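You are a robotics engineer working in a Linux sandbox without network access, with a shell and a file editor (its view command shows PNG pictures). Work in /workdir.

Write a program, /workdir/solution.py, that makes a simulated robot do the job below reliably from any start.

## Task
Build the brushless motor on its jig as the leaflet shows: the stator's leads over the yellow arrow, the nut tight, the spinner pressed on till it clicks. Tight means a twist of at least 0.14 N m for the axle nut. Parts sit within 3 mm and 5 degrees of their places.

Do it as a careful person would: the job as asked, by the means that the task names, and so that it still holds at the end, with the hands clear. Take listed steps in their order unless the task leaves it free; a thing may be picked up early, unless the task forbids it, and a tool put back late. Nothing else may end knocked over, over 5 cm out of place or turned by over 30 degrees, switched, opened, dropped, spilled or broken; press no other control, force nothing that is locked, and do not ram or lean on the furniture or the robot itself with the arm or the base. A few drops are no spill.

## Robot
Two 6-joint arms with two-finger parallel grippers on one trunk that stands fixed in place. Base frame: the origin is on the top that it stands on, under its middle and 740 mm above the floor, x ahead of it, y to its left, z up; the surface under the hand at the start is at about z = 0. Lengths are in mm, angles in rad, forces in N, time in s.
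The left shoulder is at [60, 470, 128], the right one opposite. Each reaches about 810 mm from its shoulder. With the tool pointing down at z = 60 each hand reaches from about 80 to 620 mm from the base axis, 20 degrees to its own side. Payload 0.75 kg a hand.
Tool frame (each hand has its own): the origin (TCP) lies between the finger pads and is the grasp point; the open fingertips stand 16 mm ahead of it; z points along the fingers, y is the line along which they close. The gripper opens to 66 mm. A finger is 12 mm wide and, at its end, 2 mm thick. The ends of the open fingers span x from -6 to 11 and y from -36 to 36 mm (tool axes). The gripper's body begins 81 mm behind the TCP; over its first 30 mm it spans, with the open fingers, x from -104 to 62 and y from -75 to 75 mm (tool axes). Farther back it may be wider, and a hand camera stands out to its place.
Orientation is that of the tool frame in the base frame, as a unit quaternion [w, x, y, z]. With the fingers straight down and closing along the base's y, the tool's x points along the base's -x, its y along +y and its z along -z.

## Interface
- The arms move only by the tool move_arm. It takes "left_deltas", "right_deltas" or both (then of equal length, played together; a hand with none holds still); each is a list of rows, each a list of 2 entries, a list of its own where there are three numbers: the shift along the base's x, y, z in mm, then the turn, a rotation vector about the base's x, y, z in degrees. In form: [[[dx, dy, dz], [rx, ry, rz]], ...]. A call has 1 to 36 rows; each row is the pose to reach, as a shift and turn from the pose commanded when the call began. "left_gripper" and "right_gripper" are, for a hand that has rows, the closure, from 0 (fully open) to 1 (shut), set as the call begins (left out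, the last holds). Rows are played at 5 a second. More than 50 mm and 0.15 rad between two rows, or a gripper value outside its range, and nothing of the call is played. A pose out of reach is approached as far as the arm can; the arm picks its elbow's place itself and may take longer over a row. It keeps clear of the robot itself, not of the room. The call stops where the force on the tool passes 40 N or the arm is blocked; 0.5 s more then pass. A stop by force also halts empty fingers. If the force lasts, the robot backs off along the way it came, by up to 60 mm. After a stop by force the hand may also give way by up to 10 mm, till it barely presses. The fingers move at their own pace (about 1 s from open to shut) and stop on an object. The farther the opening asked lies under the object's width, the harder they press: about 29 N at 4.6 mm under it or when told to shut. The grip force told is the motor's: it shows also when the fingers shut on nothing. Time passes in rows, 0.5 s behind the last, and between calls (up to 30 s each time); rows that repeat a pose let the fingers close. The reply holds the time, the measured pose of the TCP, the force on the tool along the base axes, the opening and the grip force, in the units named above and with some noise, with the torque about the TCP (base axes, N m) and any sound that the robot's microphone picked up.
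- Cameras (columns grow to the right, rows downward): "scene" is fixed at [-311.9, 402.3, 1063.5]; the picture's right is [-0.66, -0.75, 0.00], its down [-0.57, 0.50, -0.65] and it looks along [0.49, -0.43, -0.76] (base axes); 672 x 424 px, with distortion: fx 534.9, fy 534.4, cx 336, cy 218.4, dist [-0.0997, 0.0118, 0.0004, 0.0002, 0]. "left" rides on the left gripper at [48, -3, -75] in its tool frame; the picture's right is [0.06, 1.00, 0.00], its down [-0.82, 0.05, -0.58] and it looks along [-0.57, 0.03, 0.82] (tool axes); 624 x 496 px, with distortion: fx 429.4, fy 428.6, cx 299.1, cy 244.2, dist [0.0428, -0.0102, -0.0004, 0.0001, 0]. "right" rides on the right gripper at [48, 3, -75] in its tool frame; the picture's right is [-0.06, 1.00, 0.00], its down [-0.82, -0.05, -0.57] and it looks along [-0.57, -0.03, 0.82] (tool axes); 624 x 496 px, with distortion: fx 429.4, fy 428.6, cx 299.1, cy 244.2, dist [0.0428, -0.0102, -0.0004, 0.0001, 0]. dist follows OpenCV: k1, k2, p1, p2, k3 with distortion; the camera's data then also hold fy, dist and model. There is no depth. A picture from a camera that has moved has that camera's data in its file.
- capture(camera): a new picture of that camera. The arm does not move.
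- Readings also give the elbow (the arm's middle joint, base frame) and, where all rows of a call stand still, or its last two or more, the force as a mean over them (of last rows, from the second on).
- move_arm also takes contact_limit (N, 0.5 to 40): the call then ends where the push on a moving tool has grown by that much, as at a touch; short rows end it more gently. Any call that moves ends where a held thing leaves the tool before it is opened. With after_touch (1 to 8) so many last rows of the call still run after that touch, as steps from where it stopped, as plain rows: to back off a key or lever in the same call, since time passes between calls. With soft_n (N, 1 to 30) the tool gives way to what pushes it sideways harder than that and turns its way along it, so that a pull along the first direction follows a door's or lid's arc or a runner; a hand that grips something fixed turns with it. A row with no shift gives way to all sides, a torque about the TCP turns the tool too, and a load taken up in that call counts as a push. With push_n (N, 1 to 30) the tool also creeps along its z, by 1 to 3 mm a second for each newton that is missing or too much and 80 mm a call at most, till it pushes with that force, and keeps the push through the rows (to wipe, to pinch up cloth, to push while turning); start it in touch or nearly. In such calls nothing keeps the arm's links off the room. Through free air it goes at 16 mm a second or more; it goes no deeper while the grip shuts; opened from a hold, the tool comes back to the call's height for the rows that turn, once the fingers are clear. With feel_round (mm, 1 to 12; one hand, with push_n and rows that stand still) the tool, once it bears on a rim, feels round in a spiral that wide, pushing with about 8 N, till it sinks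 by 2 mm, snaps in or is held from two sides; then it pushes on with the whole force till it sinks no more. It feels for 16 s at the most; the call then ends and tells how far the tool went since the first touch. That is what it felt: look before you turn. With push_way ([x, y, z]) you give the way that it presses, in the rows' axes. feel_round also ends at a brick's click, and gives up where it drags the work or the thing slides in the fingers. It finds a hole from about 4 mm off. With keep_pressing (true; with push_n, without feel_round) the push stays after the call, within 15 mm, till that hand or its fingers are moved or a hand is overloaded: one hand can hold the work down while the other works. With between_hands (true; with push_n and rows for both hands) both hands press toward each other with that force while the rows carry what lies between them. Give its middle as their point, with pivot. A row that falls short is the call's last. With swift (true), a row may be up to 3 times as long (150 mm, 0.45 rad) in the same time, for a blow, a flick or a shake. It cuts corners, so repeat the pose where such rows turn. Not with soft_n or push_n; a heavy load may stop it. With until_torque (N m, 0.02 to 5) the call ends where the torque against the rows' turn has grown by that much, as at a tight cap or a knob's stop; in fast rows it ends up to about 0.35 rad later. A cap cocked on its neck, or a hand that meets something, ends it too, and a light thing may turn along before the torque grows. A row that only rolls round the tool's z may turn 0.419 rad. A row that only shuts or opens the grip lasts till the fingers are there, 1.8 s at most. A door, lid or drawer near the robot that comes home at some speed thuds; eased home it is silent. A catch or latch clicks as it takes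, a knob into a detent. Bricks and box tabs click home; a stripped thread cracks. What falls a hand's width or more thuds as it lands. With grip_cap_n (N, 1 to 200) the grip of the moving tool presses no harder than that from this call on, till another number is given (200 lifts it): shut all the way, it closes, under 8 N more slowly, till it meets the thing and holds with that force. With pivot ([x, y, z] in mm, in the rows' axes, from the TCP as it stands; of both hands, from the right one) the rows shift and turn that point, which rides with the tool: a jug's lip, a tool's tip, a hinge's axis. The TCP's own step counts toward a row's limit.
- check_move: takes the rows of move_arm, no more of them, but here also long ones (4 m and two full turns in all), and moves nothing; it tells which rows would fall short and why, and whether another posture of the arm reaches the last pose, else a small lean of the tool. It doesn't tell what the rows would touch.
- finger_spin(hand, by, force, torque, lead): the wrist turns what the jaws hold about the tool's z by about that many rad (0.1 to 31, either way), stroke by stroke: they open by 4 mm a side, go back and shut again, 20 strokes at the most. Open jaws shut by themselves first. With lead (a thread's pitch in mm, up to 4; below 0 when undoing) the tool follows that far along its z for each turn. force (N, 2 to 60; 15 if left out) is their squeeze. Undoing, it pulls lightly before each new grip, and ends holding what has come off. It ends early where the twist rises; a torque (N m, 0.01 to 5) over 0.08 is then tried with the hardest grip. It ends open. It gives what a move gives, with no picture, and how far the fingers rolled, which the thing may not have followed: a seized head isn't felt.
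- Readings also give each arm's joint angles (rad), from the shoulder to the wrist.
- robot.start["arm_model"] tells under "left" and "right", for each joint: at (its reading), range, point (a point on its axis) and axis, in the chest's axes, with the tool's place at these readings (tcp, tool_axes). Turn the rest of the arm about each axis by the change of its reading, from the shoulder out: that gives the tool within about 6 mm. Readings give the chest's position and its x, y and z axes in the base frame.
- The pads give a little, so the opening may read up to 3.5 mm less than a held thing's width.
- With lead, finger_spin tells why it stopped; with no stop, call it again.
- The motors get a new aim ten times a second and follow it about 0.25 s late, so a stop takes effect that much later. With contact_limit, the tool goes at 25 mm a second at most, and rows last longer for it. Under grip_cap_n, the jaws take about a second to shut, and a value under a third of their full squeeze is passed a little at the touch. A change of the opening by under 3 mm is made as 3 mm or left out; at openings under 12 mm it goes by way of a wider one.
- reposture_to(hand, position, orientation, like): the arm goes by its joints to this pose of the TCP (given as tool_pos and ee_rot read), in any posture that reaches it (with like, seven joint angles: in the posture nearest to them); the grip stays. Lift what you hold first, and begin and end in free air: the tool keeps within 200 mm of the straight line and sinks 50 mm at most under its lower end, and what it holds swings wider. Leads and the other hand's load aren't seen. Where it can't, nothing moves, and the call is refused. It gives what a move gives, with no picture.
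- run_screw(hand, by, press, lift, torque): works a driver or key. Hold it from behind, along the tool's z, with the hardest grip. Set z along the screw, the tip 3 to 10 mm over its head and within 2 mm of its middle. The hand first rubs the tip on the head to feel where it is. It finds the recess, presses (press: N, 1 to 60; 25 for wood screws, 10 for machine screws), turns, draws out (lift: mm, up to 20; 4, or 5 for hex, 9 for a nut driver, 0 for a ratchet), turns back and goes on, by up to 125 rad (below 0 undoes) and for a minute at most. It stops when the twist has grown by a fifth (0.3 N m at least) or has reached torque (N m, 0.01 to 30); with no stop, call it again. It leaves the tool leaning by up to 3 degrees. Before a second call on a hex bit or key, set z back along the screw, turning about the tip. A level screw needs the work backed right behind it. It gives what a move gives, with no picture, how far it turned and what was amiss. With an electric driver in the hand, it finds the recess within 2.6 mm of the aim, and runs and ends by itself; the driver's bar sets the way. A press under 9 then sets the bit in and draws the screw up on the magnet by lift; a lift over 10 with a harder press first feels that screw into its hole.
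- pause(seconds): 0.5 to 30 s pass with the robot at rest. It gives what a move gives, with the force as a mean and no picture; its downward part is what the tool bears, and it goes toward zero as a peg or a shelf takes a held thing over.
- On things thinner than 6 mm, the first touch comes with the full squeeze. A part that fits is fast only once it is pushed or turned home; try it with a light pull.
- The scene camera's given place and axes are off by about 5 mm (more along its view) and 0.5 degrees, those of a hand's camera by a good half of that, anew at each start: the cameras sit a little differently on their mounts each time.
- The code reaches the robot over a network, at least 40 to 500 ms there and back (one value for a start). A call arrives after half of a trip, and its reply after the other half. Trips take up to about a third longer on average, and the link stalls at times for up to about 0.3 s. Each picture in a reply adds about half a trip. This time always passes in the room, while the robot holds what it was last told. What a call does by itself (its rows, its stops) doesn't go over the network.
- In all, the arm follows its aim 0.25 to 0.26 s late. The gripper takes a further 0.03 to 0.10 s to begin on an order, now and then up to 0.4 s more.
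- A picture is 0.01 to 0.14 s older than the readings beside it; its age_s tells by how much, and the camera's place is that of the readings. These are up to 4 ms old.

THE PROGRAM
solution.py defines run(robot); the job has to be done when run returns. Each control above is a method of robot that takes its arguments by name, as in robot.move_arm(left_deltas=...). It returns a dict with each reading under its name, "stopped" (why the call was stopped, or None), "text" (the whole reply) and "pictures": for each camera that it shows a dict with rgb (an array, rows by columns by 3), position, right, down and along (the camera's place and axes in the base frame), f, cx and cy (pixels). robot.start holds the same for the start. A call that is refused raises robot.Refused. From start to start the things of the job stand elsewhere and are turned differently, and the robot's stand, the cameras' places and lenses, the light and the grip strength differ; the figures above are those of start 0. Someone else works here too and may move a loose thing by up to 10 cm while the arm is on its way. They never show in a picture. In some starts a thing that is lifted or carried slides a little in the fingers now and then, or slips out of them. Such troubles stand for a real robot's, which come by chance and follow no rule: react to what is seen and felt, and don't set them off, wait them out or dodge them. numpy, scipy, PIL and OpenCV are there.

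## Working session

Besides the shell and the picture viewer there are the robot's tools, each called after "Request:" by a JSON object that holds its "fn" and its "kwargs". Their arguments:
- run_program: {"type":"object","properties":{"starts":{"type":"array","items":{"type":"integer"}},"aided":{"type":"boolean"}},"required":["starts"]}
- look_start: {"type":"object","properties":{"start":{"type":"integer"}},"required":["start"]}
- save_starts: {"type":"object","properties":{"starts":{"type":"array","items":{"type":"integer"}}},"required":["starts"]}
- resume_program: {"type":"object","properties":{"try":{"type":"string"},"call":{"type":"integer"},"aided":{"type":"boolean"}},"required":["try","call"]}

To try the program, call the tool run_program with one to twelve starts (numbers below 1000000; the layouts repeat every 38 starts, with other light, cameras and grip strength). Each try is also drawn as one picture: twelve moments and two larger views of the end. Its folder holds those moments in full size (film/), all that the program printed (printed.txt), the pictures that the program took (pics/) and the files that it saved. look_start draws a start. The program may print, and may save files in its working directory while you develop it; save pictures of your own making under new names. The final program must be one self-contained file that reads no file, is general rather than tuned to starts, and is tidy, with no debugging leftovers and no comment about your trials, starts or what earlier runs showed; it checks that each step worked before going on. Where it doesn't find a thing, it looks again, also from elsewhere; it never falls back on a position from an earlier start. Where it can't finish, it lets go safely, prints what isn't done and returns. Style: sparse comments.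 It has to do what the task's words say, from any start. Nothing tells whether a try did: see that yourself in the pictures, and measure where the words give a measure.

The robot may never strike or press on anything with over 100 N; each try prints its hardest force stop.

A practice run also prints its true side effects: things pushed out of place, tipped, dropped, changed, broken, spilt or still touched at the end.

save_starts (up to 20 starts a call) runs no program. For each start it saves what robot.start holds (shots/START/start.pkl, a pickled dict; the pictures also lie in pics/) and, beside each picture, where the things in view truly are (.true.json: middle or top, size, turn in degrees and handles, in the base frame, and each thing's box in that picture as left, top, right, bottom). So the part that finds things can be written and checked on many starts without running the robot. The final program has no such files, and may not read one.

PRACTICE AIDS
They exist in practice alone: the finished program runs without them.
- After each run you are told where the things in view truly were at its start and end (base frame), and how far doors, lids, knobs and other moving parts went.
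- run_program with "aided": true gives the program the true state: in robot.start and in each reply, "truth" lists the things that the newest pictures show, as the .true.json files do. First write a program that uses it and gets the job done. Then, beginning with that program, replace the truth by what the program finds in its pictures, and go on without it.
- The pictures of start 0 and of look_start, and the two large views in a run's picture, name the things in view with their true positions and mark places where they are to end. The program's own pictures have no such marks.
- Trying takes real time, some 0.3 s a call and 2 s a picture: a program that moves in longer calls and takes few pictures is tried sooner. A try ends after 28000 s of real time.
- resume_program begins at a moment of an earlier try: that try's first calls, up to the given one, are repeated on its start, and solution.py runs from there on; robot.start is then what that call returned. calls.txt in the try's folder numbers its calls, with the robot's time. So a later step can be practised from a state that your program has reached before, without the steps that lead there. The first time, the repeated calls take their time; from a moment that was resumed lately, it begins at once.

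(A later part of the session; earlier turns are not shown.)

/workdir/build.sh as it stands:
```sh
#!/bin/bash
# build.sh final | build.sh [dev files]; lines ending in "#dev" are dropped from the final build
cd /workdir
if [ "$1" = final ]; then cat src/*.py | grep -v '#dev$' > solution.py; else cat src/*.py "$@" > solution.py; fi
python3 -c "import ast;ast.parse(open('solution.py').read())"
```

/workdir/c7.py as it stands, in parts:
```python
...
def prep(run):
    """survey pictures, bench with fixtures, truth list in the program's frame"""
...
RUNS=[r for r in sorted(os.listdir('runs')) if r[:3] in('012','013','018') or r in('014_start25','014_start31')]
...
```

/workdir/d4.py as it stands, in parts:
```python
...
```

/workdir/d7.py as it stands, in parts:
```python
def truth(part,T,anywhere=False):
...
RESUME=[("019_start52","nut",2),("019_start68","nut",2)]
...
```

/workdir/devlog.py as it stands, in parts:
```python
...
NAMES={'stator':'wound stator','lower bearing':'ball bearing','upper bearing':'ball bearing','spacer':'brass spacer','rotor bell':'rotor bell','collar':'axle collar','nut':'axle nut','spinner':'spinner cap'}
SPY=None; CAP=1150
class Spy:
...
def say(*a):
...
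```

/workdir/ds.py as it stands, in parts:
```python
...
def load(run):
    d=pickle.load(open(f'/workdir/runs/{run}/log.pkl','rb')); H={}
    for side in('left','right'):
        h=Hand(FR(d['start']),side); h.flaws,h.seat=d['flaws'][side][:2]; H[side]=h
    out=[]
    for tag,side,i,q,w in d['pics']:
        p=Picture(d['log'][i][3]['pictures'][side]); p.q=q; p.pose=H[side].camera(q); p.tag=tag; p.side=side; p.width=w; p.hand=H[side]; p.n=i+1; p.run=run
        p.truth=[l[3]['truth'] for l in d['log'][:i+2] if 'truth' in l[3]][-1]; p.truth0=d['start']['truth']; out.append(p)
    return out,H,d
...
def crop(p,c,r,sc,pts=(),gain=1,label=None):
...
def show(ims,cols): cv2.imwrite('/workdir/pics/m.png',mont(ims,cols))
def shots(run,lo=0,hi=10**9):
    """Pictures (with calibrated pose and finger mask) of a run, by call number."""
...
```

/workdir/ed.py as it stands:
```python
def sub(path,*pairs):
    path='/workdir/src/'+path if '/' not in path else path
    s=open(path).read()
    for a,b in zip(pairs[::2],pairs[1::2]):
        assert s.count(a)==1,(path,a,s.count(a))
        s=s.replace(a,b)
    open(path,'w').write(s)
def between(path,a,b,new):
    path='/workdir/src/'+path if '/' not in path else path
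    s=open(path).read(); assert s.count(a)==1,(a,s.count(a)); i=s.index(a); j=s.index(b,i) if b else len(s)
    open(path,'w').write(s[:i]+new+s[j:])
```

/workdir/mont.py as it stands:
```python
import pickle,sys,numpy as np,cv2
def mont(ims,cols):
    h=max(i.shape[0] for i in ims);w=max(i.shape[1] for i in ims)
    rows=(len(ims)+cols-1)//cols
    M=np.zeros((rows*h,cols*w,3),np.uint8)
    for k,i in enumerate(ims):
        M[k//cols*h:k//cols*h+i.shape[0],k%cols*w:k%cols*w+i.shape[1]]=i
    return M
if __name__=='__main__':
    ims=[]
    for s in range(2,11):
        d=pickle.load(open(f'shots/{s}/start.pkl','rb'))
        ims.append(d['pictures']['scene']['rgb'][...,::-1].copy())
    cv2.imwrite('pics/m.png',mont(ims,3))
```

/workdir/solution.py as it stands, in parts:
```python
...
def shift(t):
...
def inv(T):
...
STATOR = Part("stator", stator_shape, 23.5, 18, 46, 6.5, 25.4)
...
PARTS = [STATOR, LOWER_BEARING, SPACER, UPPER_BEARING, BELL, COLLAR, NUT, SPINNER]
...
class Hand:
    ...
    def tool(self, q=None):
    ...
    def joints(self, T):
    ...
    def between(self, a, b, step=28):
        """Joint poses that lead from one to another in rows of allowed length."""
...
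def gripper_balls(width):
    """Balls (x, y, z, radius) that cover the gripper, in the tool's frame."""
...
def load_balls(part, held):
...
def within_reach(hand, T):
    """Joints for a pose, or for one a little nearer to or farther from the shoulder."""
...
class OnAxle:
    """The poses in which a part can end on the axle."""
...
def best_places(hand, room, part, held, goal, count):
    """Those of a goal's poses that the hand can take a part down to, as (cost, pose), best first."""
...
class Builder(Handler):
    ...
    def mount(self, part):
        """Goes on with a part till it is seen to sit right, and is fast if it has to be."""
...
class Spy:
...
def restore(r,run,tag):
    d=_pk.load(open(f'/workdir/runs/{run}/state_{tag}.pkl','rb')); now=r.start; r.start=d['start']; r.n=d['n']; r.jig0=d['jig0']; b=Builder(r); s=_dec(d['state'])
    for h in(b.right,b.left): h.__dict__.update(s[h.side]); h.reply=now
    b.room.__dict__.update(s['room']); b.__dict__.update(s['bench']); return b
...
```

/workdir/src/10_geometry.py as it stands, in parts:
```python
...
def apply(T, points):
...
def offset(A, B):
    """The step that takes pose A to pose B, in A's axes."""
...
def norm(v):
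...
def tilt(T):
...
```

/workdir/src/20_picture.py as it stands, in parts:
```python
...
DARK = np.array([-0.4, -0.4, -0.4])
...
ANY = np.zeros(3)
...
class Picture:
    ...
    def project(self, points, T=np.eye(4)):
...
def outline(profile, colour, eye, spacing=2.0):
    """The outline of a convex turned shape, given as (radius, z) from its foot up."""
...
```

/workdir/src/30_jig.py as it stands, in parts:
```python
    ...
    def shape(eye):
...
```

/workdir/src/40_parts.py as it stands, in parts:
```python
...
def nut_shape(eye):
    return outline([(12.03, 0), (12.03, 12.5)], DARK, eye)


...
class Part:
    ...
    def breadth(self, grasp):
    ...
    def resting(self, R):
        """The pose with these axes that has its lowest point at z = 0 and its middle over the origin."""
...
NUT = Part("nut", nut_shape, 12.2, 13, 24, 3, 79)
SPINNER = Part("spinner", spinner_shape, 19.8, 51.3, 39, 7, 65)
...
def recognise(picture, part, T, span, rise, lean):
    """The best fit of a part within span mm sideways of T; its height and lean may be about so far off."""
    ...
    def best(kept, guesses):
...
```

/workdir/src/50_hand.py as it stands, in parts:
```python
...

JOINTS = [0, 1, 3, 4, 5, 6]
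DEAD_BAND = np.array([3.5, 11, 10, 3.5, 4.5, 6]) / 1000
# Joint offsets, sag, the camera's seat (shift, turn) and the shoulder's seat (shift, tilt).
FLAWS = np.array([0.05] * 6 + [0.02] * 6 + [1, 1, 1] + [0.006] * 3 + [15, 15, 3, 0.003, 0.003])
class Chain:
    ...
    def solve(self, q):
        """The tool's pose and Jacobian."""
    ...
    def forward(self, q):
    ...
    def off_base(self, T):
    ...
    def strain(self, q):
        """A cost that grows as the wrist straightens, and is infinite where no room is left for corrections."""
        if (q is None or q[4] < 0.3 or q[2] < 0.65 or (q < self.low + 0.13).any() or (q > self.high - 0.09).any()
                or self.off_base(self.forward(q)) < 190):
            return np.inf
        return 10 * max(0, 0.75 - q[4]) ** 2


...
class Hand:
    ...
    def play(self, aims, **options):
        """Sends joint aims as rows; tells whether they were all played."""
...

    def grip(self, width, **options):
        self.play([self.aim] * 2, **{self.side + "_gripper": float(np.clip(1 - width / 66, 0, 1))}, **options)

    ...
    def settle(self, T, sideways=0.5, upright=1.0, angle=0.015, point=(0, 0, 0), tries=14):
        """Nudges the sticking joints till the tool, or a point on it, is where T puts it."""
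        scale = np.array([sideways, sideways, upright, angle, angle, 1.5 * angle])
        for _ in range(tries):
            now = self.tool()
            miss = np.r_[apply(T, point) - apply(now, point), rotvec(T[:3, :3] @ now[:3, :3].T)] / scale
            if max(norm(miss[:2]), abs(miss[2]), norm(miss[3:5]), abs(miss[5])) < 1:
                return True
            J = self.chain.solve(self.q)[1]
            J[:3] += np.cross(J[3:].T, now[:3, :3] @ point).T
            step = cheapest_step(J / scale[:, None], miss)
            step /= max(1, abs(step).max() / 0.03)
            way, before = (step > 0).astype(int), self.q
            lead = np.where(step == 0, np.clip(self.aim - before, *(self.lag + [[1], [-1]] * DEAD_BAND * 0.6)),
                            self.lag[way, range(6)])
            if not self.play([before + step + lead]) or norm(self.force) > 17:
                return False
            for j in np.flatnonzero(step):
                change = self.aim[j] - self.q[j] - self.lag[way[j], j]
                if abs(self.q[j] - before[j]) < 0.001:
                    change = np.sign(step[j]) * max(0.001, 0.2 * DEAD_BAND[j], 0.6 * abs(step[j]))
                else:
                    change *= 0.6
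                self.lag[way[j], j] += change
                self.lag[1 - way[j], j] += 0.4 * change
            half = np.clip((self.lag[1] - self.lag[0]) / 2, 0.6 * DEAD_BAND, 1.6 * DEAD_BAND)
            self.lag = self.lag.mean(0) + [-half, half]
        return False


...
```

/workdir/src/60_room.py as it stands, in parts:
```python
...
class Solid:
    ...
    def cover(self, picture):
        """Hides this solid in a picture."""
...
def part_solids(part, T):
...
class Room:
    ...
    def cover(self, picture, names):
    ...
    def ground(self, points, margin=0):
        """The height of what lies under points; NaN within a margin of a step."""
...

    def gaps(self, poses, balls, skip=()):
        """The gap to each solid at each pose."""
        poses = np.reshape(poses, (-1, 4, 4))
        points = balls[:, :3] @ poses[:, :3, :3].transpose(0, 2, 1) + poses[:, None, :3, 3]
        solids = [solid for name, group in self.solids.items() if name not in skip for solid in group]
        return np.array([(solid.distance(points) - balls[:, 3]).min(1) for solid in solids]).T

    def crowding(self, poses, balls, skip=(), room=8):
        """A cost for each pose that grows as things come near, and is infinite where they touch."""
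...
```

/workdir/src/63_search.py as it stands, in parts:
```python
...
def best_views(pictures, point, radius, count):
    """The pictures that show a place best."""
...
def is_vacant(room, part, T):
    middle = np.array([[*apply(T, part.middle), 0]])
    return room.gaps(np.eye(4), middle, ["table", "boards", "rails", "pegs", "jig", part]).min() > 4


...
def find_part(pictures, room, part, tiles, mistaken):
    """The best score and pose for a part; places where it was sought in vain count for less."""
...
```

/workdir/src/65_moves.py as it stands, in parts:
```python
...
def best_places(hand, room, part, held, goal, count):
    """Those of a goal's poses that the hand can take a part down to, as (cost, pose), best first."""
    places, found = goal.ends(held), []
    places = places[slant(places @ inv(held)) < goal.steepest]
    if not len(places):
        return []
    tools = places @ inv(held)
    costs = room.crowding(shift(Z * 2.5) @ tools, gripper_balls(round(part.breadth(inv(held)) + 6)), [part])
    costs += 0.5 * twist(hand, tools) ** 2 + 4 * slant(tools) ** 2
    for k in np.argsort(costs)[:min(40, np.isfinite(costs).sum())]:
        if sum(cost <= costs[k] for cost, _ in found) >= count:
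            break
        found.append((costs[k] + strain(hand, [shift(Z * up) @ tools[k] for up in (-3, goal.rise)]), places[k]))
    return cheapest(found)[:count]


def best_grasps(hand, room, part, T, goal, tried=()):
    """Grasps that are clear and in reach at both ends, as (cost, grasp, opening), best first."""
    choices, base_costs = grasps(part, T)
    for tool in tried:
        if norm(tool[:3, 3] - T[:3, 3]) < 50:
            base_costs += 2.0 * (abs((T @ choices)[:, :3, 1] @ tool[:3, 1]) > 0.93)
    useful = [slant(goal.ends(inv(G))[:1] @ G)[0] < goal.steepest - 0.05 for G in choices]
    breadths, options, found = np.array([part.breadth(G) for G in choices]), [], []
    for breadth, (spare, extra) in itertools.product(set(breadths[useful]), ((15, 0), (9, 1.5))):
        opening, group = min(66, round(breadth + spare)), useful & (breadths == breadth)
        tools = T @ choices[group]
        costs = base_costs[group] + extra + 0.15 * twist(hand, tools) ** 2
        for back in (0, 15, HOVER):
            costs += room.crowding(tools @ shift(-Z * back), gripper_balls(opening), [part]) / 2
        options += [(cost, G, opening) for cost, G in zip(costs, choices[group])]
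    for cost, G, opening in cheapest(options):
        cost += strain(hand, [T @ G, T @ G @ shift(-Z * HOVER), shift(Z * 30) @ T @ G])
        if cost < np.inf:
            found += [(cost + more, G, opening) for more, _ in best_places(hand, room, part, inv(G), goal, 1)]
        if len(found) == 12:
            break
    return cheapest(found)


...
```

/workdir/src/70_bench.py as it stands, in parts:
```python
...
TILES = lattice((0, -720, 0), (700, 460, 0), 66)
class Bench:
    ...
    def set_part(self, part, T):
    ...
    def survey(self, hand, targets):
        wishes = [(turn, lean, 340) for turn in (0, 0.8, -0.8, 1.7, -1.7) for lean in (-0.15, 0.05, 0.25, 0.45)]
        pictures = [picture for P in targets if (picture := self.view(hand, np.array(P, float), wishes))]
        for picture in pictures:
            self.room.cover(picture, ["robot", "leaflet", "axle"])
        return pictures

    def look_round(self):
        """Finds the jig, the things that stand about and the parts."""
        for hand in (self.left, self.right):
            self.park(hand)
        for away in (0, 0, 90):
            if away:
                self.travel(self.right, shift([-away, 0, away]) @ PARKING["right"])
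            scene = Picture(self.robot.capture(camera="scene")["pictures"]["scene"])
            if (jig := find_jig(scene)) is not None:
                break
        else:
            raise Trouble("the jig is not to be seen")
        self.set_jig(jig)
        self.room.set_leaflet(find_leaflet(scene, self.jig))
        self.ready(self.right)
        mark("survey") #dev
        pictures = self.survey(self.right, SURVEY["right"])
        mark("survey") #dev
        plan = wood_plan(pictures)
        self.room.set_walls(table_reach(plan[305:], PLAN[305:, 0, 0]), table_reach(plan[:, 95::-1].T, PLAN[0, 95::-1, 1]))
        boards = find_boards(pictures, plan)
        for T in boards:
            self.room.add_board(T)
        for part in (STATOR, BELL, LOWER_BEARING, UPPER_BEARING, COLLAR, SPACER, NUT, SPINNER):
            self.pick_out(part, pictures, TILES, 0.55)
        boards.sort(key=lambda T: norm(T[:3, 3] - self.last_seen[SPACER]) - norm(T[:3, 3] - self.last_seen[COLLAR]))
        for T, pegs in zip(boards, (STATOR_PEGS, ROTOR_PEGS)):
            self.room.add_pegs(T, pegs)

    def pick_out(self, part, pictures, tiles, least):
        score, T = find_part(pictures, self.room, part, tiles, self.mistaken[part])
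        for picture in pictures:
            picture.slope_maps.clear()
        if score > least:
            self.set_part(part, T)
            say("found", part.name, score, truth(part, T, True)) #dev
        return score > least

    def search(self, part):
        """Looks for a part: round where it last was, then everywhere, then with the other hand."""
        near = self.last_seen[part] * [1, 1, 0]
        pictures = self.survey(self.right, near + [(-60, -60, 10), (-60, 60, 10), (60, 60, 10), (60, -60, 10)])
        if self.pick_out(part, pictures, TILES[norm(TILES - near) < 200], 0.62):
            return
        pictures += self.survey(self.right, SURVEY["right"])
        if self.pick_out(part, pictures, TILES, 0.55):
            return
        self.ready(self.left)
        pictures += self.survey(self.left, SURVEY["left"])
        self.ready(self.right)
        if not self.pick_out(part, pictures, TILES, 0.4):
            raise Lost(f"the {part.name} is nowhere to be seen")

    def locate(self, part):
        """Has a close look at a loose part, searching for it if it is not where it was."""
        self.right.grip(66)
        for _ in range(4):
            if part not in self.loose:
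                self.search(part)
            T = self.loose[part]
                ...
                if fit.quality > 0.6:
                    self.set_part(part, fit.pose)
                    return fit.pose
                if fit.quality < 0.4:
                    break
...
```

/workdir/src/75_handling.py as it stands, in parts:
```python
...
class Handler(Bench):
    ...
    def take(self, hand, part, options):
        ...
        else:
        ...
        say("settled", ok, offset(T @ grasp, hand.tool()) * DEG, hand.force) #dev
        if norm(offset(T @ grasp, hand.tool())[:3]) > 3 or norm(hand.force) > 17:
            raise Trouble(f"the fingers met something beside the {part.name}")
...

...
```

```bash
cd /workdir && cat lg.py; python3 lg.py 019_start52 103 106 | cut -c1-400; grep -E "^\[(19[89]|20[0-5])\]" runs/019_start50/dev.txt | cut -c1-150; grep -E "^\[33[3-8]\]" runs/019_start68/dev.txt | cut -c1-150; cat > e1.py <<'E'
import pickle,glob,numpy as np
exec(open('/workdir/src/10_geometry.py').read()); exec(open('/workdir/src/20_picture.py').read()); exec(open('/workdir/src/50_hand.py').read())
np.set_printoptions(suppress=True,precision=2,linewidth=200)
for f in sorted(glob.glob('runs/01[89]*/log.pkl')):
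    d=pickle.load(open(f,'rb'))
    for side in ('right','left'):
        ch=Chain(d['start'],side); T=[];F=[]
        for n,name,kw,o in d['log']:
            if name=='move_arm' and side+'_deltas' in kw and o[side+'_tool_pos'][2]>45 and o[side+'_width']>55:
                q=np.array(o[side+'_joint angles'])[JOINTS]; J=ch.solve(q)[1]
                T.append(J[:3].T@np.array(o[side+'_wrist_force'])/1000+J[3:].T@np.array(o[side+'_moment'])); F.append(o[side+'_wrist_force'])
        if len(T)>10:
            T=np.array(T);F=np.array(F); print(f[5:17],side,len(T),np.percentile(T,3,axis=0),np.percentile(T,97,axis=0),'F',norm(F).max().round(),F[:,2].min(),F[:,2].max())
E
python3 e1.py
```

```text
import pickle,sys
d=pickle.load(open(f'runs/{sys.argv[1]}/log.pkl','rb'))
skip=('left_','chest','truth','pictures','text','right_elbow','right_ee_rot','hardest','stops so')
for n,name,kw,o in d['log']:
    if int(sys.argv[2])<=n<=int(sys.argv[3]):
        print(n,name,{k:(v if 'deltas' not in k else f'{len(v)} rows, last {v[-1]}') for k,v in kw.items()},{k.replace('right_',''):v for k,v in o.items() if not k.startswith(skip)})
103 capture {'camera': 'right'} {'stopped': None, 'taken': ''}
104 move_arm {'right_deltas': '5 rows, last [[0.466, -0.852, 27.981], [-0.0355, -0.1932, -0.3267]]'} {'stopped': None, 'time': 154.8, 'tool_pos': [134.1, -163.1, 74.2], 'wrist_force': [-0.8, 1.0, -7.6], 'moment': [0.21, 0.02, -0.03], 'width': 45.3, 'grasp_force': 33.4, 'joint angles': [1.292, -0.038, 0.0, 2.161, 0.082, 0.962, -0.831], "right joints allow a turn about the tool's z of": [3.84, -2.09
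105 check_move {'right_deltas': '18 rows, last [[212.782, 38.226, -66.89], [-1.9776, 0.1188, -67.2459]]'} {'stopped': None, 'every row is in reach': ''}
106 move_arm {'right_deltas': '17 rows, last [[213.374, 38.121, -36.783], [-1.6318, 0.0281, -67.6127]]'} {'stopped': None, 'time': 160.2, 'tool_pos': [350.6, -120.7, 48.1], 'wrist_force': [1.0, 2.1, 3.2], 'moment': [-0.1, 0.13, -0.03], 'width': 45.3, 'grasp_force': 33.0, 'joint angles': [0.89, 0.396, 0.0, 1.639, -0.033, 1.028, 0.014], "right joints allow a turn about the tool's z of": [2.967, -2.9
[200] travel right [399.5 -22.5  73.9] 3 True [ 1.7 -1.2 -2.2] None
[201] take spacer 35 0.8 [ 0.4 -0.4 -1.8 -0.4  0.3  0.0] truth [ 2.6 -1.  -2. ] T1/0
[203] take spacer 42 0.91 [-0.4 -0.1  0.8 -0.0 -0.1  0.0] truth [ 2.3 -1.1 -1.2] T0/0
[204] settled True [ 0.0 -0.4  0.5  0.0  0.4  0.2] [3.5 4.8 2.9]
[205] gripped 14.4 32.3 [ 0.7 -0.3  4.6  0.2  0.2  0.2] [5.4 6.9 0.8]
[333] take lower bearing 60 1.0 [ 0.2 -0.3  0.0  0.1 -0.1 -0.0] truth [2.1 0.3 0.1] T0/0
[335] take lower bearing 60 1.0 [ 0.2 -0.2 -0.1  0.1  0.1  0.0] truth [ 2.3  0.1 -0. ] T0/0
[337] settled True [ 1.2  0.1  0.2  0.7 -0.9  0.7] [0.5 4.8 2.1]
[338] gripped 24.8 32.5 [ 3.3  0.5  2.8  0.7 -0.9  0.4] [2.1 9.2 2.0]
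018_start39/ right 125 [-0.47 -0.73 -3.51 -0.22 -2.97 -0.05] [0.82 1.75 3.48 0.22 2.76 0.06] F 17.0 -7.3 5.3
018_start39/ left 31 [-0.32 -0.37 -3.12 -0.13 -2.28 -0.04] [0.36 1.73 3.53 0.18 2.94 0.04] F 17.0 -6.1 5.2
018_start42/ right 93 [-0.59 -0.81 -3.46 -0.21 -2.56 -0.06] [0.41 2.02 3.56 0.21 2.94 0.06] F 18.0 -7.7 4.8
018_start47/ right 146 [-0.64 -0.56 -3.49 -0.24 -2.97 -0.05] [0.64 1.63 3.42 0.23 2.86 0.05] F 18.0 -6.3 3.9
018_start47/ left 42 [-0.42 -0.74 -3.25 -0.15 -2.5  -0.05] [0.7  2.26 3.96 0.22 3.28 0.04] F 19.0 -8.5 5.6
018_start69/ right 99 [-0.39 -0.65 -3.16 -0.25 -2.83 -0.07] [0.51 1.92 3.22 0.31 2.64 0.06] F 19.0 -7.0 4.3
018_start69/ left 20 [-0.48 -0.85 -2.9  -0.2  -2.11 -0.03] [0.31 1.77 3.33 0.19 2.56 0.05] F 16.0 -7.3 4.3
019_start40/ right 112 [-0.42 -1.1  -3.11 -0.16 -2.3  -0.05] [0.5  2.17 3.63 0.28 2.69 0.07] F 19.0 -6.6 5.3
019_start40/ left 13 [-0.35 -1.53 -2.98 -0.13 -2.49 -0.07] [0.41 2.65 4.05 0.17 3.53 0.05] F 19.0 -6.1 4.1
019_start50/ right 91 [-0.5  -0.79 -3.5  -0.25 -2.84 -0.06] [0.51 2.09 3.31 0.18 2.5  0.07] F 18.0 -6.8 4.9
019_start52/ right 73 [-0.6  -0.9  -3.23 -0.2  -1.92 -0.06] [0.4  1.95 3.56 0.35 2.7  0.05] F 21.0 -7.4 5.3
019_start60/ right 106 [-0.48 -0.69 -3.28 -0.2  -2.36 -0.07] [0.44 2.09 3.79 0.24 2.97 0.07] F 19.0 -8.6 5.0
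019_start68/ right 101 [-0.83 -1.67 -3.17 -0.17 -2.82 -0.06] [0.48 1.55 3.04 0.26 2.47 0.06] F 19.0 -5.9 4.6
019_start68/ left 30 [-0.47 -1.58 -2.69 -0.22 -1.58 -0.05] [0.79 2.1  3.92 0.24 3.58 0.05] F 18.0 -6.4 5.2
```

```bash
cd /workdir && cat > rp.py <<'E'
"""offline replay of a logged run: from rp import *; b=replay(run,tag,upto) (code must make the same calls)"""
import pickle,sys,os
os.makedirs('/tmp/rp',exist_ok=True); os.chdir('/tmp/rp')
exec(open('/workdir/solution.py').read())
np.set_printoptions(suppress=True,precision=2,linewidth=200)
class Stop(BaseException): pass
class Fake:
    class Refused(Exception): pass
    def __init__(s,run,upto):
        s.d=pickle.load(open(f'/workdir/runs/{run}/log.pkl','rb')); s.log={l[0]:l for l in s.d['log']}; s.start=s.d['start']; s.upto=upto; s.n=0
    def reply(s,n):
        o=dict(s.log[n][3])
        if 'pictures' in o: o['pictures']={c:{a:(b if a!='rgb' else cv2.imdecode(b,1)) for a,b in p.items()} for c,p in o['pictures'].items()}
        return o
    def __getattr__(s,name):
        def call(**kw):
            if s.n>=s.upto: raise Stop
            s.n+=1
            assert s.log[s.n][1]==name,(s.n,name,s.log[s.n][1])
            return s.reply(s.n)
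        return call
def replay(run,tag,upto,stop_at=None):
    f=Fake(run,upto); d=pickle.load(open(f'/workdir/runs/{run}/state_{tag}.pkl','rb')); f.n=d['n']
    r=Spy(f); r.extra={}; r.start=f.reply(max(n for n in f.log if n<=d['n'] and f.log[n][1]=='move_arm')) if any(n<=d['n'] for n in f.log) else f.start
    b=restore(r,run,tag)
    if stop_at:
        def boom(*a,**k): raise Stop
        setattr(b,stop_at,boom)
    try: b.mount({p.name:p for p in PARTS}[tag])
    except Stop: pass
    r.f.flush(); b.fake=f
    return b
E
cat > e2.py <<'E'
from rp import *
b=replay('019_start52','stator',103,'recover'); h=b.right; print(open('dev.txt').read()[-600:])
goal=OnAxle(b.jig,STATOR); pl=best_places(h,b.room,STATOR,h.held,goal,4); tool=pl[0][1]@inv(h.held); G=shift(Z*goal.rise)@tool
print(h.q,h.joints(G),h.joints(tool))
balls=np.concatenate([gripper_balls(45),load_balls(STATOR,h.held)]); now=h.tool(); end=h.joints(G)
names=[n for n,g in b.room.solids.items() for s in g]
for height in (85,118,150,200,260):
    raised = [[shift(Z * (height - T[2, 3])) @ T] if T[2, 3] < height - 5 else [] for T in (now, G)]
    stops = [h.q, *(within_reach(h, T) for T in raised[0] + raised[1]), end]
    if any(q is None for q in stops): print(height,'none'); continue
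    poses = np.array([now] + [h.tool(q) for a, c in zip(stops,stops[1:]) for q in h.between(a, c, 10)])
    gaps=b.room.gaps(poses,balls); needed = [gaps[k] - 1 + 0.25 * norm(poses[:, :3, 3] - poses[k, :3, 3])[:, None] for k in (0, -1)]
    bad=gaps-np.minimum(4,np.minimum(*needed)); i,j=np.unravel_index(bad.argmin(),bad.shape); print(height,bad.min(),names[j],i,len(poses),poses[i,:3,3],gaps[i,j],gaps[0,j],gaps[-1,j])
E
python3 e2.py
```

```text
ravel right [ 129.2 -154.9   58.1] 3 True [-0.8 -0.8  0.7] None
[96] take stator 84 1.0 [-0.4  0.3 -0.2 -0.1 -0.0  0.1] truth [-0.2  0.6 -1.1] T1/0
[98] take stator 77 0.97 [ 0.2  0.1  0.4 -0.2 -0.2  0.0] truth [-0.4  0.5 -0.6] T1/0
[100] settled True [-0.7 -0.1  0.5 -0.1 -0.2 -0.2] [ 0.1  1.6 -0.4]
[101] gripped 45.3 33.4 [ 1.2  1.3  0.7 -0.6  0.4 -0.1] [-1.4 -4.6  0.2]
[103] hold stator 45.3 69 0.99 [ 0.9  1.0 -0.2 -0.0 -0.1 -0.6] truth [-0.6  0.2 -0.3] T1/0
[103] travel right [ 227.6 -193.5  122.7] None False [-100.1   41.2  -73.4] None
[103] TROUBLE there is no way to take the stator down

[ 1.29  0.02  2.2   0.09  0.86 -0.84] [ 0.94 -0.05  2.    0.1   1.21 -1.56] [ 0.94  0.07  2.14  0.12  0.96 -1.6 ]
85 -1.5097825044205813 <rp.Part object at 0x7fc21217a470> 1 17 [ 127.55 -151.9    58.1 ] -16.312234862599 -16.00844879119669 64.94357891756748
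118 -1.5108303585611278 <rp.Part object at 0x7fc21217a470> 1 20 [ 127.64 -151.44   57.61] -16.425908080514994 -16.00844879119669 64.94357891756748
150 -2.0466007260717163 <rp.Part object at 0x7fc21217a470> 1 26 [ 127.74 -150.91   58.  ] -16.84782993625754 -16.00844879119669 64.94357891756748
200 -2.364443267437945 <rp.Part object at 0x7fc21217a470> 1 36 [ 127.91 -150.13   57.99] -17.127226862030742 -16.00844879119669 64.94357891756748
260 -2.2780765896319064 <rp.Part object at 0x7fc21217a470> 1 50 [ 128.11 -149.33   57.48] -17.10136398795067 -16.00844879119669 64.94357891756748
```

```bash
cd /workdir && grep -hE "find|found" runs/019_start52/dev.txt | tail -4 | cut -c1-200; for r in 40 50 60 68; do grep -hE "(find|found) spinner" runs/019_start$r/dev.txt | cut -c1-200; done; cat c12.py c7.py | head -70
```

```text
[88] find nut [(0.83, array([ 139.0, -234.0,    9.0])), (0.43, array([253.0,  64.0,  25.0])), (0.33, array([ 377.0, -419.0,   27.0]))]
[88] found nut 0.83 [-0.3  0.1  2.2] T0/0
[88] find spinner [(0.82, array([ 130.0, -157.0,   29.0])), (0.51, array([ 188.0, -474.0,   23.0])), (0.42, array([ 206.0, -150.0,   10.0]))]
[88] found spinner 0.82 [-60.7 316.4   9. ] T23/123
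[96] find spinner [(0.87, array([ 456.0, -414.0,   20.0])), (0.51, array([ 423.0, -366.0,   24.0])), (0.48, array([249.0,  45.0,  17.0]))]
[96] found spinner 0.87 [-1.1 -0.8  0.7] T92/91
[96] find spinner [(0.77, array([ 455.0, -134.0,   18.0])), (0.42, array([284.0, -24.0,  41.0])), (0.3, array([ 321.0, -249.0,   70.0]))]
[96] found spinner 0.77 [ 1.5  0.4 -1. ] T94/91
[96] find spinner [(0.68, array([ 473.0, -388.0,   22.0])), (0.68, array([ 473.0, -388.0,   21.0])), (0.67, array([ 473.0, -388.0,   22.0]))]
[96] found spinner 0.68 [-2.6 -0.   2.8] T92/91
[96] find spinner [(0.8, array([ 273.0, -411.0,   32.0])), (0.53, array([433.0,  88.0,  28.0])), (0.5, array([225.0,  48.0,  12.0]))]
[96] found spinner 0.8 [-1.6  0.4  0.9] T92/91
from c7 import *
import ds
R=sys.argv[2:] or RUNS
for run in R[int(sys.argv[1])::2]:
    P,b,true=prep(run); out=[]; t0=time.time()
    for part in (STATOR, BELL, LOWER_BEARING, UPPER_BEARING, COLLAR, SPACER, NUT, SPINNER):
        L=[]; ds.say=lambda *a:L.append(a)
        v,T=find_part(P,b.room,part,TILES,[]); b.set_part(part,T)
        tt=true(part); e=min([norm(apply(T-S,part.middle)) for S in tt] or [-1]); 
        other=[s for s,c in L[-1][2] if min([norm(c-apply(S,part.middle)) for S in tt] or [99])>18]
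        out.append(f"{part.name[:3]} {v:.2f}/{max(other or [0]):.2f}"+(f" E{e:.0f}" if e>6 else '')+(f" y{np.degrees(wrap(azimuth(T[:3,0])-azimuth(tt[0][:3,0]))):.0f}" if part is STATOR and tt else ''))
    print(run,'; '.join(out),f'{time.time()-t0:.0f}s',flush=True)
from ds import *
import sys,json,time,os
exec(open('d4.py').read())
NAMES={'stator':'wound stator','lower bearing':'ball bearing','upper bearing':'ball bearing','spacer':'brass spacer','rotor bell':'rotor bell','collar':'axle collar','nut':'axle nut','spinner':'spinner cap'}
def prep(run):
    """survey pictures, bench with fixtures, truth list in the program's frame"""
    P,d=shots(run,'survey'); P=[p for p in P if p.n>d['survey'][0]]
    if 'things' in d: things=d['things']
    else:
        seen={}
        for l in d['log']:
            if l[0]<=d['survey'][1]:
                for t in l[3].get('truth',[]): seen[(t['name'],tuple(np.round(np.array(t['centre'])/25)) if 'bearing' in t['name'] else 0)]=t
        things=list(seen.values())
    j=np.array([*[t for t in things+d['start']['truth'] if t['name']=='motor jig'][0]['centre'][:2],0])
    J0=d.get('jig0',shift(j)); F=J0@shift(-j)
    b=Bench(FR(d['start'])); cache=f'runs/{run}/fix.pkl'
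    if os.path.exists(cache): L,B,W=pickle.load(open(cache,'rb'))
    else:
        sc=scene_of(d); J=find_jig(sc); L=shift(J0[:3,3]-J[:3,3])@find_leaflet(sc,J); B=None
    b.set_jig(J0); b.room.set_leaflet(L)
    for p in P: b.room.cover(p,['robot','leaflet','axle'])
    if B is None:
        plan=wood_plan(P); B=find_boards(P,plan); W=table_reach(plan[305:],PLAN[305:,0,0]),table_reach(plan[:,95::-1].T,PLAN[0,95::-1,1]); pickle.dump((L,B,W),open(cache,'wb'))
    for T in B: b.room.add_board(T)
    b.room.set_walls(*W); b.boards=B
    def true(part): return [F@true_pose(part,t) for t in things if t['name']==NAMES[part.name]]
    return P,b,true
RUNS=[r for r in sorted(os.listdir('runs')) if r[:3] in('012','013','018') or r in('014_start25','014_start31')]
if __name__=='__main__':
  part=SPINNER
  for run in RUNS:
    P,b,true=prep(run); c=apply(true(part)[0],part.middle); out=[]
    for q in PARTS[:-1]:
        for k,T in enumerate(true(q)): b.room.solids[q.name+str(k)]=part_solids(q,T)
    for k in (2,3,4):
        t0=time.time(); R=[p.reduced(k) for p in P]; found=[]
        for Q in TILES:
            Q=Q+Z*b.room.ground(Q)
            for p in best_views(R,Q,25,3): found+=[best_shift(p,part.shape,shift(Q)@T,36) for T in usual_rests(part)]
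        ch=[]
        for s,T in sorted(found,key=lambda f:-f[0]):
            if all(norm(apply(T-S,part.middle))>18 for _,S in ch) and is_vacant(b.room,part,T): ch.append((s,T))
            if len(ch)==25: break
        good=[i for i,(s,T) in enumerate(ch) if norm(apply(T,part.middle)-c)<15]
        out.append(f"k{k}: rank {good[:1]} {ch[good[0]][0] if good else 0:.2f} top {ch[0][0]:.2f} {ch[1][0]:.2f} {time.time()-t0:.0f}s")
    print(run,' | '.join(out),flush=True)
```

```bash
cd /workdir && python3 - <<'E'
import re,glob,numpy as np
D=[]
for f in glob.glob('runs/0[12][0189]*/dev.txt'):
    L=open(f).read().split('\n')
    for a,b in zip(L,L[1:]):
        if '] settled' in a and '] gripped' in b:
            v=lambda s:np.array(re.findall(r'\[([^\]]*)\]',s)[1].split(),float)
            D.append(v(b)-v(a))
D=np.array(D); n=np.linalg.norm(D[:,:3],axis=1); print(len(D),np.percentile(n,[50,75,90,95,100]).round(1),np.sort(D[:,2])[-8:].round(1))
E
python3 - <<'E'
import sys; sys.path.insert(0,'/workdir')
from ed import *
sub('50_hand.py','''        """A cost that grows as the wrist straightens, and is infinite where no room is left for corrections."""
        if (q is None or q[4] < 0.3 or q[2] < 0.65 or (q < self.low + 0.13).any() or (q > self.high - 0.09).any()
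                or self.off_base(self.forward(q)) < 190):
            return np.inf
''','''        """A cost that grows as the wrist straightens, and is high where no room is left for corrections."""
        if q is None:
            return np.inf
        if (q[4] < 0.3 or q[2] < 0.65 or (q < self.low + 0.13).any() or (q > self.high - 0.09).any()
                or self.off_base(self.forward(q)) < 190):
            return LAST_RESORT
''','JOINTS = [0, 1, 3, 4, 5, 6]\n','JOINTS = [0, 1, 3, 4, 5, 6]\nLAST_RESORT = 50  # The cost of a move that is never planned for, but made if nothing else is left.\n',
'''    def grip(self, width, **options):
        self.play([self.aim] * 2,''','''    def eased(self):
        """The lead over the joints that leaves none of them about to slip."""
        return np.clip(self.aim - self.q, *(self.lag + [[1], [-1]] * DEAD_BAND * 0.6))

    def is_pushed(self):
        """Whether the force reading is more than the joints' friction explains."""
        return norm(self.force) > 26 or self.force[2] > 12

    def grip(self, width, **options):
        self.play([self.q + self.eased()] * 2,''',
'''            lead = np.where(step == 0, np.clip(self.aim - before, *(self.lag + [[1], [-1]] * DEAD_BAND * 0.6)),
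                            self.lag[way, range(6)])
            if not self.play([before + step + lead]) or norm(self.force) > 17:''','''            lead = np.where(step == 0, self.eased(), self.lag[way, range(6)])
            if not self.play([before + step + lead]) or self.is_pushed():''')
sub('75_handling.py','> 3 or norm(hand.force) > 17:','> 3 or hand.is_pushed():')
sub('65_moves.py','''    costs = room.crowding(shift(Z * 2.5) @ tools, gripper_balls(round(part.breadth(inv(held)) + 6)), [part])
''','''    balls = gripper_balls(round(part.breadth(inv(held)) + 6))
    costs = room.crowding(shift(Z * 2.5) @ tools, balls, [part])
    if np.isinf(costs).all():
        costs = room.crowding(shift(Z * 9) @ tools, balls, [part]) + LAST_RESORT
''','''        if cost < np.inf:
            found += [(cost + more, G, opening) for more, _ in best_places(hand, room, part, inv(G), goal, 1)]
''','''        if cost < LAST_RESORT:
            places = best_places(hand, room, part, inv(G), goal, 1)
            found += [(cost + more, G, opening) for more, _ in places if more < LAST_RESORT]
''')
sub('60_room.py','''    def gaps(self, poses''','''    def grounded(self, part, T, eye):
        """A part's pose, moved along the line of sight till it no longer sinks into what it lies on."""
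        middle = apply(T, part.middle)
        sunk = self.ground(middle) + apply(part.resting(T[:3, :3]), part.middle)[2] - middle[2]
        return shift((eye - middle) / (eye - middle)[2] * (sunk if 0 < sunk < 7 else 0)) @ T

    def gaps(self, poses''')
sub('70_bench.py','''                    self.set_part(part, fit.pose)
                    return fit.pose
''','''                    self.set_part(part, self.room.grounded(part, fit.pose, picture.eye))
                    return self.loose[part]
''','''            self.room.cover(picture, ["robot", "leaflet", "axle"])''','''            self.room.cover(picture, ["robot", "leaflet", "axle", *self.loose])''',
'''        for picture in pictures:
            picture.slope_maps.clear()
        if score > least:
            self.set_part(part, T)
            say("found", part.name, score, truth(part, T, True)) #dev
''','''        if score > least:
            self.set_part(part, T)
            say("found", part.name, score, truth(part, T, True)) #dev
        for picture in pictures:
            picture.slope_maps.clear()
            self.room.cover(picture, [part])
''')
sub('63_search.py','"jig", part]).min() > 4','"jig", part]).min() > 0.3 * part.height')
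E
cd /workdir; sed -i 's/v,T=find_part(P,b.room,part,TILES,\[\]); b.set_part(part,T)/v,T=find_part(P,b.room,part,TILES,[]); b.set_part(part,T); [(p.slope_maps.clear(),b.room.cover(p,[part])) for p in P]/' c12.py; sed -i "s/r\[:3\] in('012','013','018')/r[:3] in('012','013','018','019') and os.path.exists(f'runs\/{r}\/log.pkl')/" c7.py; ./build.sh devlog.py d7.py; cat ds.py | head -30; (python3 c12.py 0 > /tmp/c0.txt 2>&1 & python3 c12.py 1 > /tmp/c1.txt 2>&1; wait); cat /tmp/c0.txt /tmp/c1.txt
```

```text
95 [0.8 1.1 1.7 2.2 4.2] [1.1 1.1 1.1 1.2 1.5 1.7 2.6 4.1]
import glob,pickle
exec(''.join(open(f).read() for f in sorted(glob.glob('/workdir/src/*.py'))))
from mont import mont
np.set_printoptions(suppress=True,precision=2,linewidth=200)
class FR:
    def __init__(s,st): s.start=st
def load(run):
    d=pickle.load(open(f'/workdir/runs/{run}/log.pkl','rb')); H={}
    for side in('left','right'):
        h=Hand(FR(d['start']),side); h.flaws,h.seat=d['flaws'][side][:2]; H[side]=h
    out=[]
    for tag,side,i,q,w in d['pics']:
        p=Picture(d['log'][i][3]['pictures'][side]); p.q=q; p.pose=H[side].camera(q); p.tag=tag; p.side=side; p.width=w; p.hand=H[side]; p.n=i+1; p.run=run
        p.truth=[l[3]['truth'] for l in d['log'][:i+2] if 'truth' in l[3]][-1]; p.truth0=d['start']['truth']; out.append(p)
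    return out,H,d
def bgr(p,gain=1): return np.clip(p.rgb[...,::-1]*gain,0,255).astype(np.uint8)
def crop(p,c,r,sc,pts=(),gain=1,label=None):
    M=np.array([[sc,0,sc*(r-c[0])],[0,sc,sc*(r-c[1])]],float)
    im=cv2.warpAffine(bgr(p,gain),M,(int(2*r*sc),)*2,flags=cv2.INTER_CUBIC)
    for k,P in enumerate(pts):
        for u in np.reshape(P,(-1,2)):
            u=(u-c+r)*sc; cv2.circle(im,(int(round(u[0])),int(round(u[1]))),1,[(0,255,0),(255,0,255),(255,255,0),(0,0,255)][k%4],-1)
    if label: cv2.putText(im,label,(3,14),0,.5,(0,255,255),1)
    return im
def show(ims,cols): cv2.imwrite('/workdir/pics/m.png',mont(ims,cols))
def shots(run,lo=0,hi=10**9):
    """Pictures (with calibrated pose and finger mask) of a run, by call number."""
    d=pickle.load(open(f'/workdir/runs/{run}/log.pkl','rb')); L={l[0]:l for l in d['log']}; out=[]
    if lo=='survey': lo,hi=d['survey']
    for n,side,P,w,seat,q in d['shots']:
012_start1 sta 0.90/0.25 y-0; rot 0.87/0.26; low 0.92/0.00; upp 0.92/0.47; col 0.81/0.18; spa 0.79/0.33; nut 0.89/0.36; spi 0.84/0.42 41s
012_start35 sta 0.94/0.28 y0; rot 0.89/0.30; low 0.92/0.54; upp 0.92/0.54; col 0.79/0.18; spa 0.78/0.37; nut 0.84/0.39; spi 0.75/0.41 50s
013_start11 sta 0.90/0.21 y-0; rot 0.85/0.26; low 0.92/0.51; upp 0.91/0.51 E7; col 0.88/0.30; spa 0.80/0.36; nut 0.85/0.45; spi 0.86/0.48 51s
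013_start25 sta 0.89/0.24 y1; rot 0.85/0.35; low 0.92/0.00; upp 0.91/0.50; col 0.88/0.18; spa 0.77/0.34; nut 0.81/0.51; spi 0.82/0.40 49s
014_start25 sta 0.89/0.24 y1; rot 0.86/0.35; low 0.92/0.00; upp 0.91/0.48; col 0.87/0.17; spa 0.79/0.34; nut 0.81/0.51; spi 0.70/0.37 E11 51s
018_start39 sta 0.92/0.26 y-1; rot 0.86/0.34; low 0.92/0.46; upp 0.92/0.46; col 0.76/0.28; spa 0.78/0.33; nut 0.88/0.49; spi 0.84/0.42 46s
018_start47 sta 0.76/0.29 y1; rot 0.81/0.35; low 0.92/0.48; upp 0.92/0.48; col 0.85/0.35; spa 0.82/0.40; nut 0.81/0.42; spi 0.84/0.47 42s
019_start40 sta 0.84/0.25 y-2; rot 0.81/0.38; low 0.92/0.00; upp 0.92/0.40; col 0.83/0.22; spa 0.81/0.33; nut 0.79/0.45; spi 0.87/0.51 52s
019_start52 sta 0.90/0.28 y0; rot 0.85/0.31; low 0.90/0.46; upp 0.90/0.46; col 0.76/0.20; spa 0.80/0.33; nut 0.83/0.43; spi 0.74/0.43 61s
019_start68 sta 0.93/0.22 y-0; rot 0.89/0.29; low 0.92/0.54; upp 0.92/0.54; col 0.84/0.24; spa 0.82/0.33; nut 0.88/0.52; spi 0.80/0.38 48s
012_start11 sta 0.90/0.29 y0; rot 0.83/0.25; low 0.92/0.50; upp 0.92/0.50; col 0.86/0.31; spa 0.81/0.33; nut 0.84/0.35; spi 0.78/0.45 39s
012_start9 sta 0.73/0.00 y1; rot 0.84/0.31; low 0.92/0.49; upp 0.92/0.49; col 0.83/0.31; spa 0.79/0.36; nut 0.84/0.45; spi 0.84/0.52 76s
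013_start13 sta 0.89/0.35 y-1; rot 0.85/0.31; low 0.92/0.00; upp 0.92/0.48; col 0.87/0.24; spa 0.79/0.35; nut 0.88/0.48; spi 0.90/0.47 48s
013_start31 sta 0.92/0.28 y0; rot 0.82/0.27; low 0.92/0.52; upp 0.92/0.52; col 0.84/0.28; spa 0.82/0.35; nut 0.88/0.42; spi 0.82/0.45 52s
014_start31 sta 0.92/0.29 y0; rot 0.83/0.30; low 0.92/0.53; upp 0.92/0.53; col 0.83/0.32; spa 0.81/0.40; nut 0.88/0.37; spi 0.83/0.47 53s
018_start42 sta 0.95/0.27 y-0; rot 0.82/0.29; low 0.92/0.00; upp 0.78/0.43; col 0.79/0.17; spa 0.81/0.34; nut 0.85/0.45; spi 0.81/0.36 41s
018_start69 sta 0.93/0.20 y0; rot 0.83/0.24; low 0.92/0.52; upp 0.92/0.52; col 0.83/0.19; spa 0.84/0.34; nut 0.88/0.47; spi 0.82/0.45 40s
019_start50 sta 0.92/0.28 y-0; rot 0.82/0.25; low 0.92/0.00; upp 0.92/0.36 E6; col 0.83/0.24; spa 0.82/0.37; nut 0.56/0.41 E15; spi 0.77/0.43 61s
019_start60 sta 0.95/0.32 y-1; rot 0.89/0.33; low 0.92/0.52; upp 0.92/0.52; col 0.85/0.20; spa 0.81/0.34; nut 0.90/0.43; spi 0.68/0.00 72s
```

```bash
cd /workdir && grep -hE "(find|found) nut" runs/019_start50/dev.txt | cut -c1-200; cat > e3.py <<'E'
from c7 import *
P,b,true=prep('019_start50'); T=true(NUT)[0]; c=apply(T,NUT.middle); print(c)
V=best_views(P,c,NUT.radius,4); ims=[]
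for p in V:
    f=recognise(p,NUT,T,10,6,0.15); print(p.n,f.hits,f.quality,offset(T,f.pose)[:3],norm(p.eye-c))
    ims.append(crop(p,p.project(c),70,2.5,[p.project(NUT.shape(apply(inv(f.pose),p.eye))[:,0],f.pose)]))
show(ims,4)
E
python3 e3.py
```

```text
[96] find nut [(0.56, array([  77.0, -262.0,   -0.0])), (0.49, array([  89.0, -270.0,   12.0])), (0.41, array([412.0,  55.0,  26.0]))]
[96] found nut 0.56 [-10.1   7.7  -7.5] T1/0
[  86.87 -269.61    7.  ]
45 42 0.9333333333333333 [-3.7   3.64 -0.94] 309.36898620798934
42 25 0.5813953488372093 [-1.35  0.19  7.76] 383.07170534101834
```

View /workdir/pics/m.png

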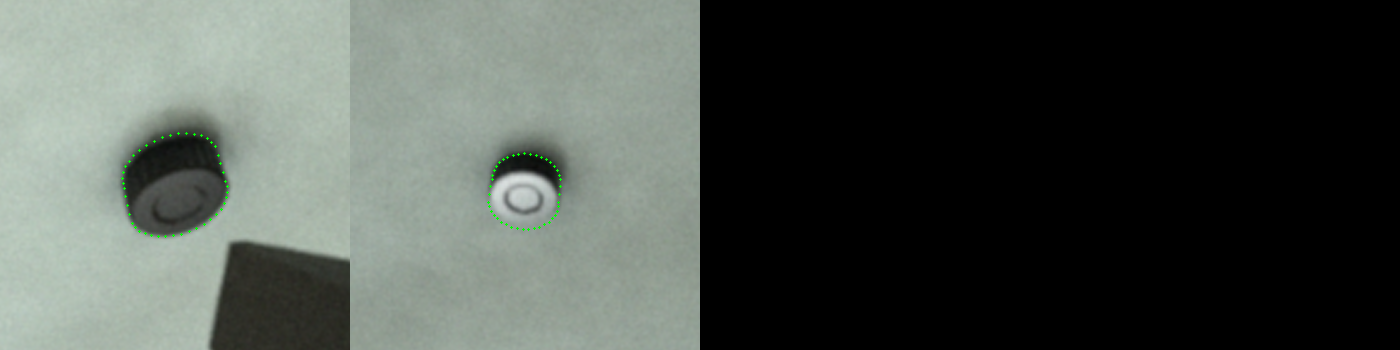

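```bash
cd /workdir && sed -n 30,45p ds.py; cat > e4.py <<'E'
from c7 import *
def new(eye):
    e=outline([(12.03,0),(12.03,12.5)],DARK,eye); e[e[:,0,2]>12.4,3]=ANY; return e
old=NUT.shape; R=[]
for run in ['018_start42','018_start69','019_start40','019_start50','019_start52','019_start60','019_start68','021_start68']:
    P,d=shots(run); best={}
    for n,name,pts,hits,q,T in d['fits']:
        if name=='nut_shape' and n>d.get('survey',[0,0])[1] and hits>=best.get(n,(0,))[0]: best[n]=(hits,T)
    for p in P:
        if p.n in best and norm(best[p.n][1][:3,3]-p.eye)<230 and abs(tilt(best[p.n][1]))<.3:
            T=shift([1,-1,0.5])@best[p.n][1]; o=[]
            for s in (old,new):
                NUT.shape=s; o.append(recognise(p,NUT,T,6,2.5,0.08))
            R.append([o[0].quality,o[1].quality,*(o[1].pose-o[0].pose)[:3,3]])
R=np.array(R); print(len(R),np.percentile(R[:,:2],[0,5,25,50],axis=0).T,R[:,2:].mean(0),R[:,2:].std(0),abs(R[:,2:]).max(0))
for run in RUNS[int(sys.argv[1])::2]:
    P,b,true=prep(run); out=[]
    for q in PARTS:
        if q not in (NUT,SPINNER):
            for k,T in enumerate(true(q)): b.room.solids[q.name+str(k)]=part_solids(q,T); [b.room.cover(p,[q.name+str(k)]) for p in P]
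    import ds
    for s in (old,new):
        NUT.shape=s; L=[]; ds.say=lambda *a:L.append(a); v,T=find_part(P,b.room,NUT,TILES,[]); tt=true(NUT)
        other=[s for s,c in L[-1][2] if min([norm(c-apply(S,NUT.middle)) for S in tt] or [99])>18]
        out.append(f"{v:.2f}/{max(other or [0]):.2f} E{norm((T-tt[0])[:3,3]):.0f}")
    print(run,out,flush=True)
E
(python3 e4.py 0 > /tmp/c0.txt 2>&1 & python3 e4.py 1 > /tmp/c1.txt 2>&1; wait); cat /tmp/c0.txt; tail -n +3 /tmp/c1.txt
```

```text
    for n,side,P,w,seat,q in d['shots']:
        if lo<=n<=hi:
            data=dict(L[n][3]['pictures'][side]); data['rgb']=cv2.imdecode(data['rgb'],1); p=Picture(data); p.pose=P; p.n=n; p.side=side; p.seat=seat; p.width=w; p.run=run
            corners=np.array([[8.7,0,16],[-1.4,0,16],[8.7,1.5,16],[-12.5,0,-50],[20,20,-35],[20,70,-35],[-12.5,70,-50]])+Y*w/2
            for s in(-1,1): p.hide(p.lens(apply(inv(seat),corners*[1,s,1])))
            p.truth=([l[3]['truth'] for l in d['log'] if l[0]<=n and 'truth' in l[3]] or [None])[-1]; out.append(p)
    return out,d
def scene_of(d,k=0):
    data=dict([l[3]['pictures']['scene'] for l in d['log'] if 'scene' in l[3].get('pictures',{})][k]); data['rgb']=cv2.imdecode(data['rgb'],1); return Picture(data)
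DEG=np.array([1,1,1,57.3,57.3,57.3])
def say(*a): pass
def mark(*a): pass
def truth(*a): return ''
63 [[0.61 0.69 0.78 0.85]
 [0.61 0.69 0.78 0.84]] [ 0.   -0.01 -0.04] [0.02 0.04 0.27] [0.12 0.35 2.16]
012_start1 ['0.89/0.36 E2', '0.89/0.47 E2']
012_start35 ['0.84/0.43 E1', '0.84/0.55 E1']
013_start11 ['0.85/0.45 E3', '0.85/0.47 E3']
013_start25 ['0.81/0.51 E1', '0.81/0.52 E1']
014_start25 ['0.81/0.51 E2', '0.81/0.55 E2']
018_start39 ['0.88/0.49 E3', '0.88/0.54 E3']
018_start47 ['0.81/0.42 E0', '0.81/0.53 E1']
019_start40 ['0.79/0.43 E3', '0.79/0.54 E3']
019_start52 ['0.83/0.43 E2', '0.83/0.44 E2']
019_start68 ['0.88/0.52 E3', '0.88/0.54 E3']
012_start11 ['0.84/0.35 E2', '0.84/0.49 E2']
012_start9 ['0.84/0.45 E4', '0.84/0.45 E4']
013_start13 ['0.88/0.48 E4', '0.88/0.55 E4']
013_start31 ['0.88/0.42 E1', '0.88/0.51 E1']
014_start31 ['0.88/0.37 E1', '0.88/0.49 E1']
018_start42 ['0.85/0.45 E2', '0.84/0.54 E2']
018_start69 ['0.88/0.47 E1', '0.88/0.51 E1']
019_start50 ['0.56/0.41 E15', '0.71/0.39 E6']
019_start60 ['0.90/0.43 E5', '0.90/0.47 E5']
```

```bash
cd /workdir && python3 - <<'E'
from ed import *
sub('40_parts.py','''    return outline([(12.03, 0), (12.03, 12.5)], DARK, eye)
''','''    edges = outline([(12.03, 0), (12.03, 12.5)], DARK, eye)
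    edges[edges[:, 0, 2] > 12.4, 3] = ANY  # Its top may glint.
    return edges
''')
sub('70_bench.py','self.pick_out(part, pictures, TILES, 0.55)\n        boards','self.pick_out(part, pictures, TILES, 0.58)\n        boards','if self.pick_out(part, pictures, TILES, 0.55):','if self.pick_out(part, pictures, TILES, 0.58):')
E
sed -i 's/^RESUME=.*/RESUME=None/' d7.py; sed -i 's/>2400/>4200/; s/CAP=1150/CAP=1400/' devlog.py; ./build.sh devlog.py d7.py
cat > mem.sh <<'E'
#!/bin/bash
for i in $(seq 1 200); do echo "$(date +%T) $(free -m | awk '/Mem/{print $3}') $(cat /sys/fs/cgroup/memory.current 2>/dev/null) $(ps -eo rss,cmd | grep -i python | grep -v grep | awk '{printf "%d ",$1/1024}')"; sleep 15; done > /tmp/mem.txt
E
chmod +x mem.sh; (setsid ./mem.sh >/dev/null 2>&1 &)
```

```text
(no output)
```

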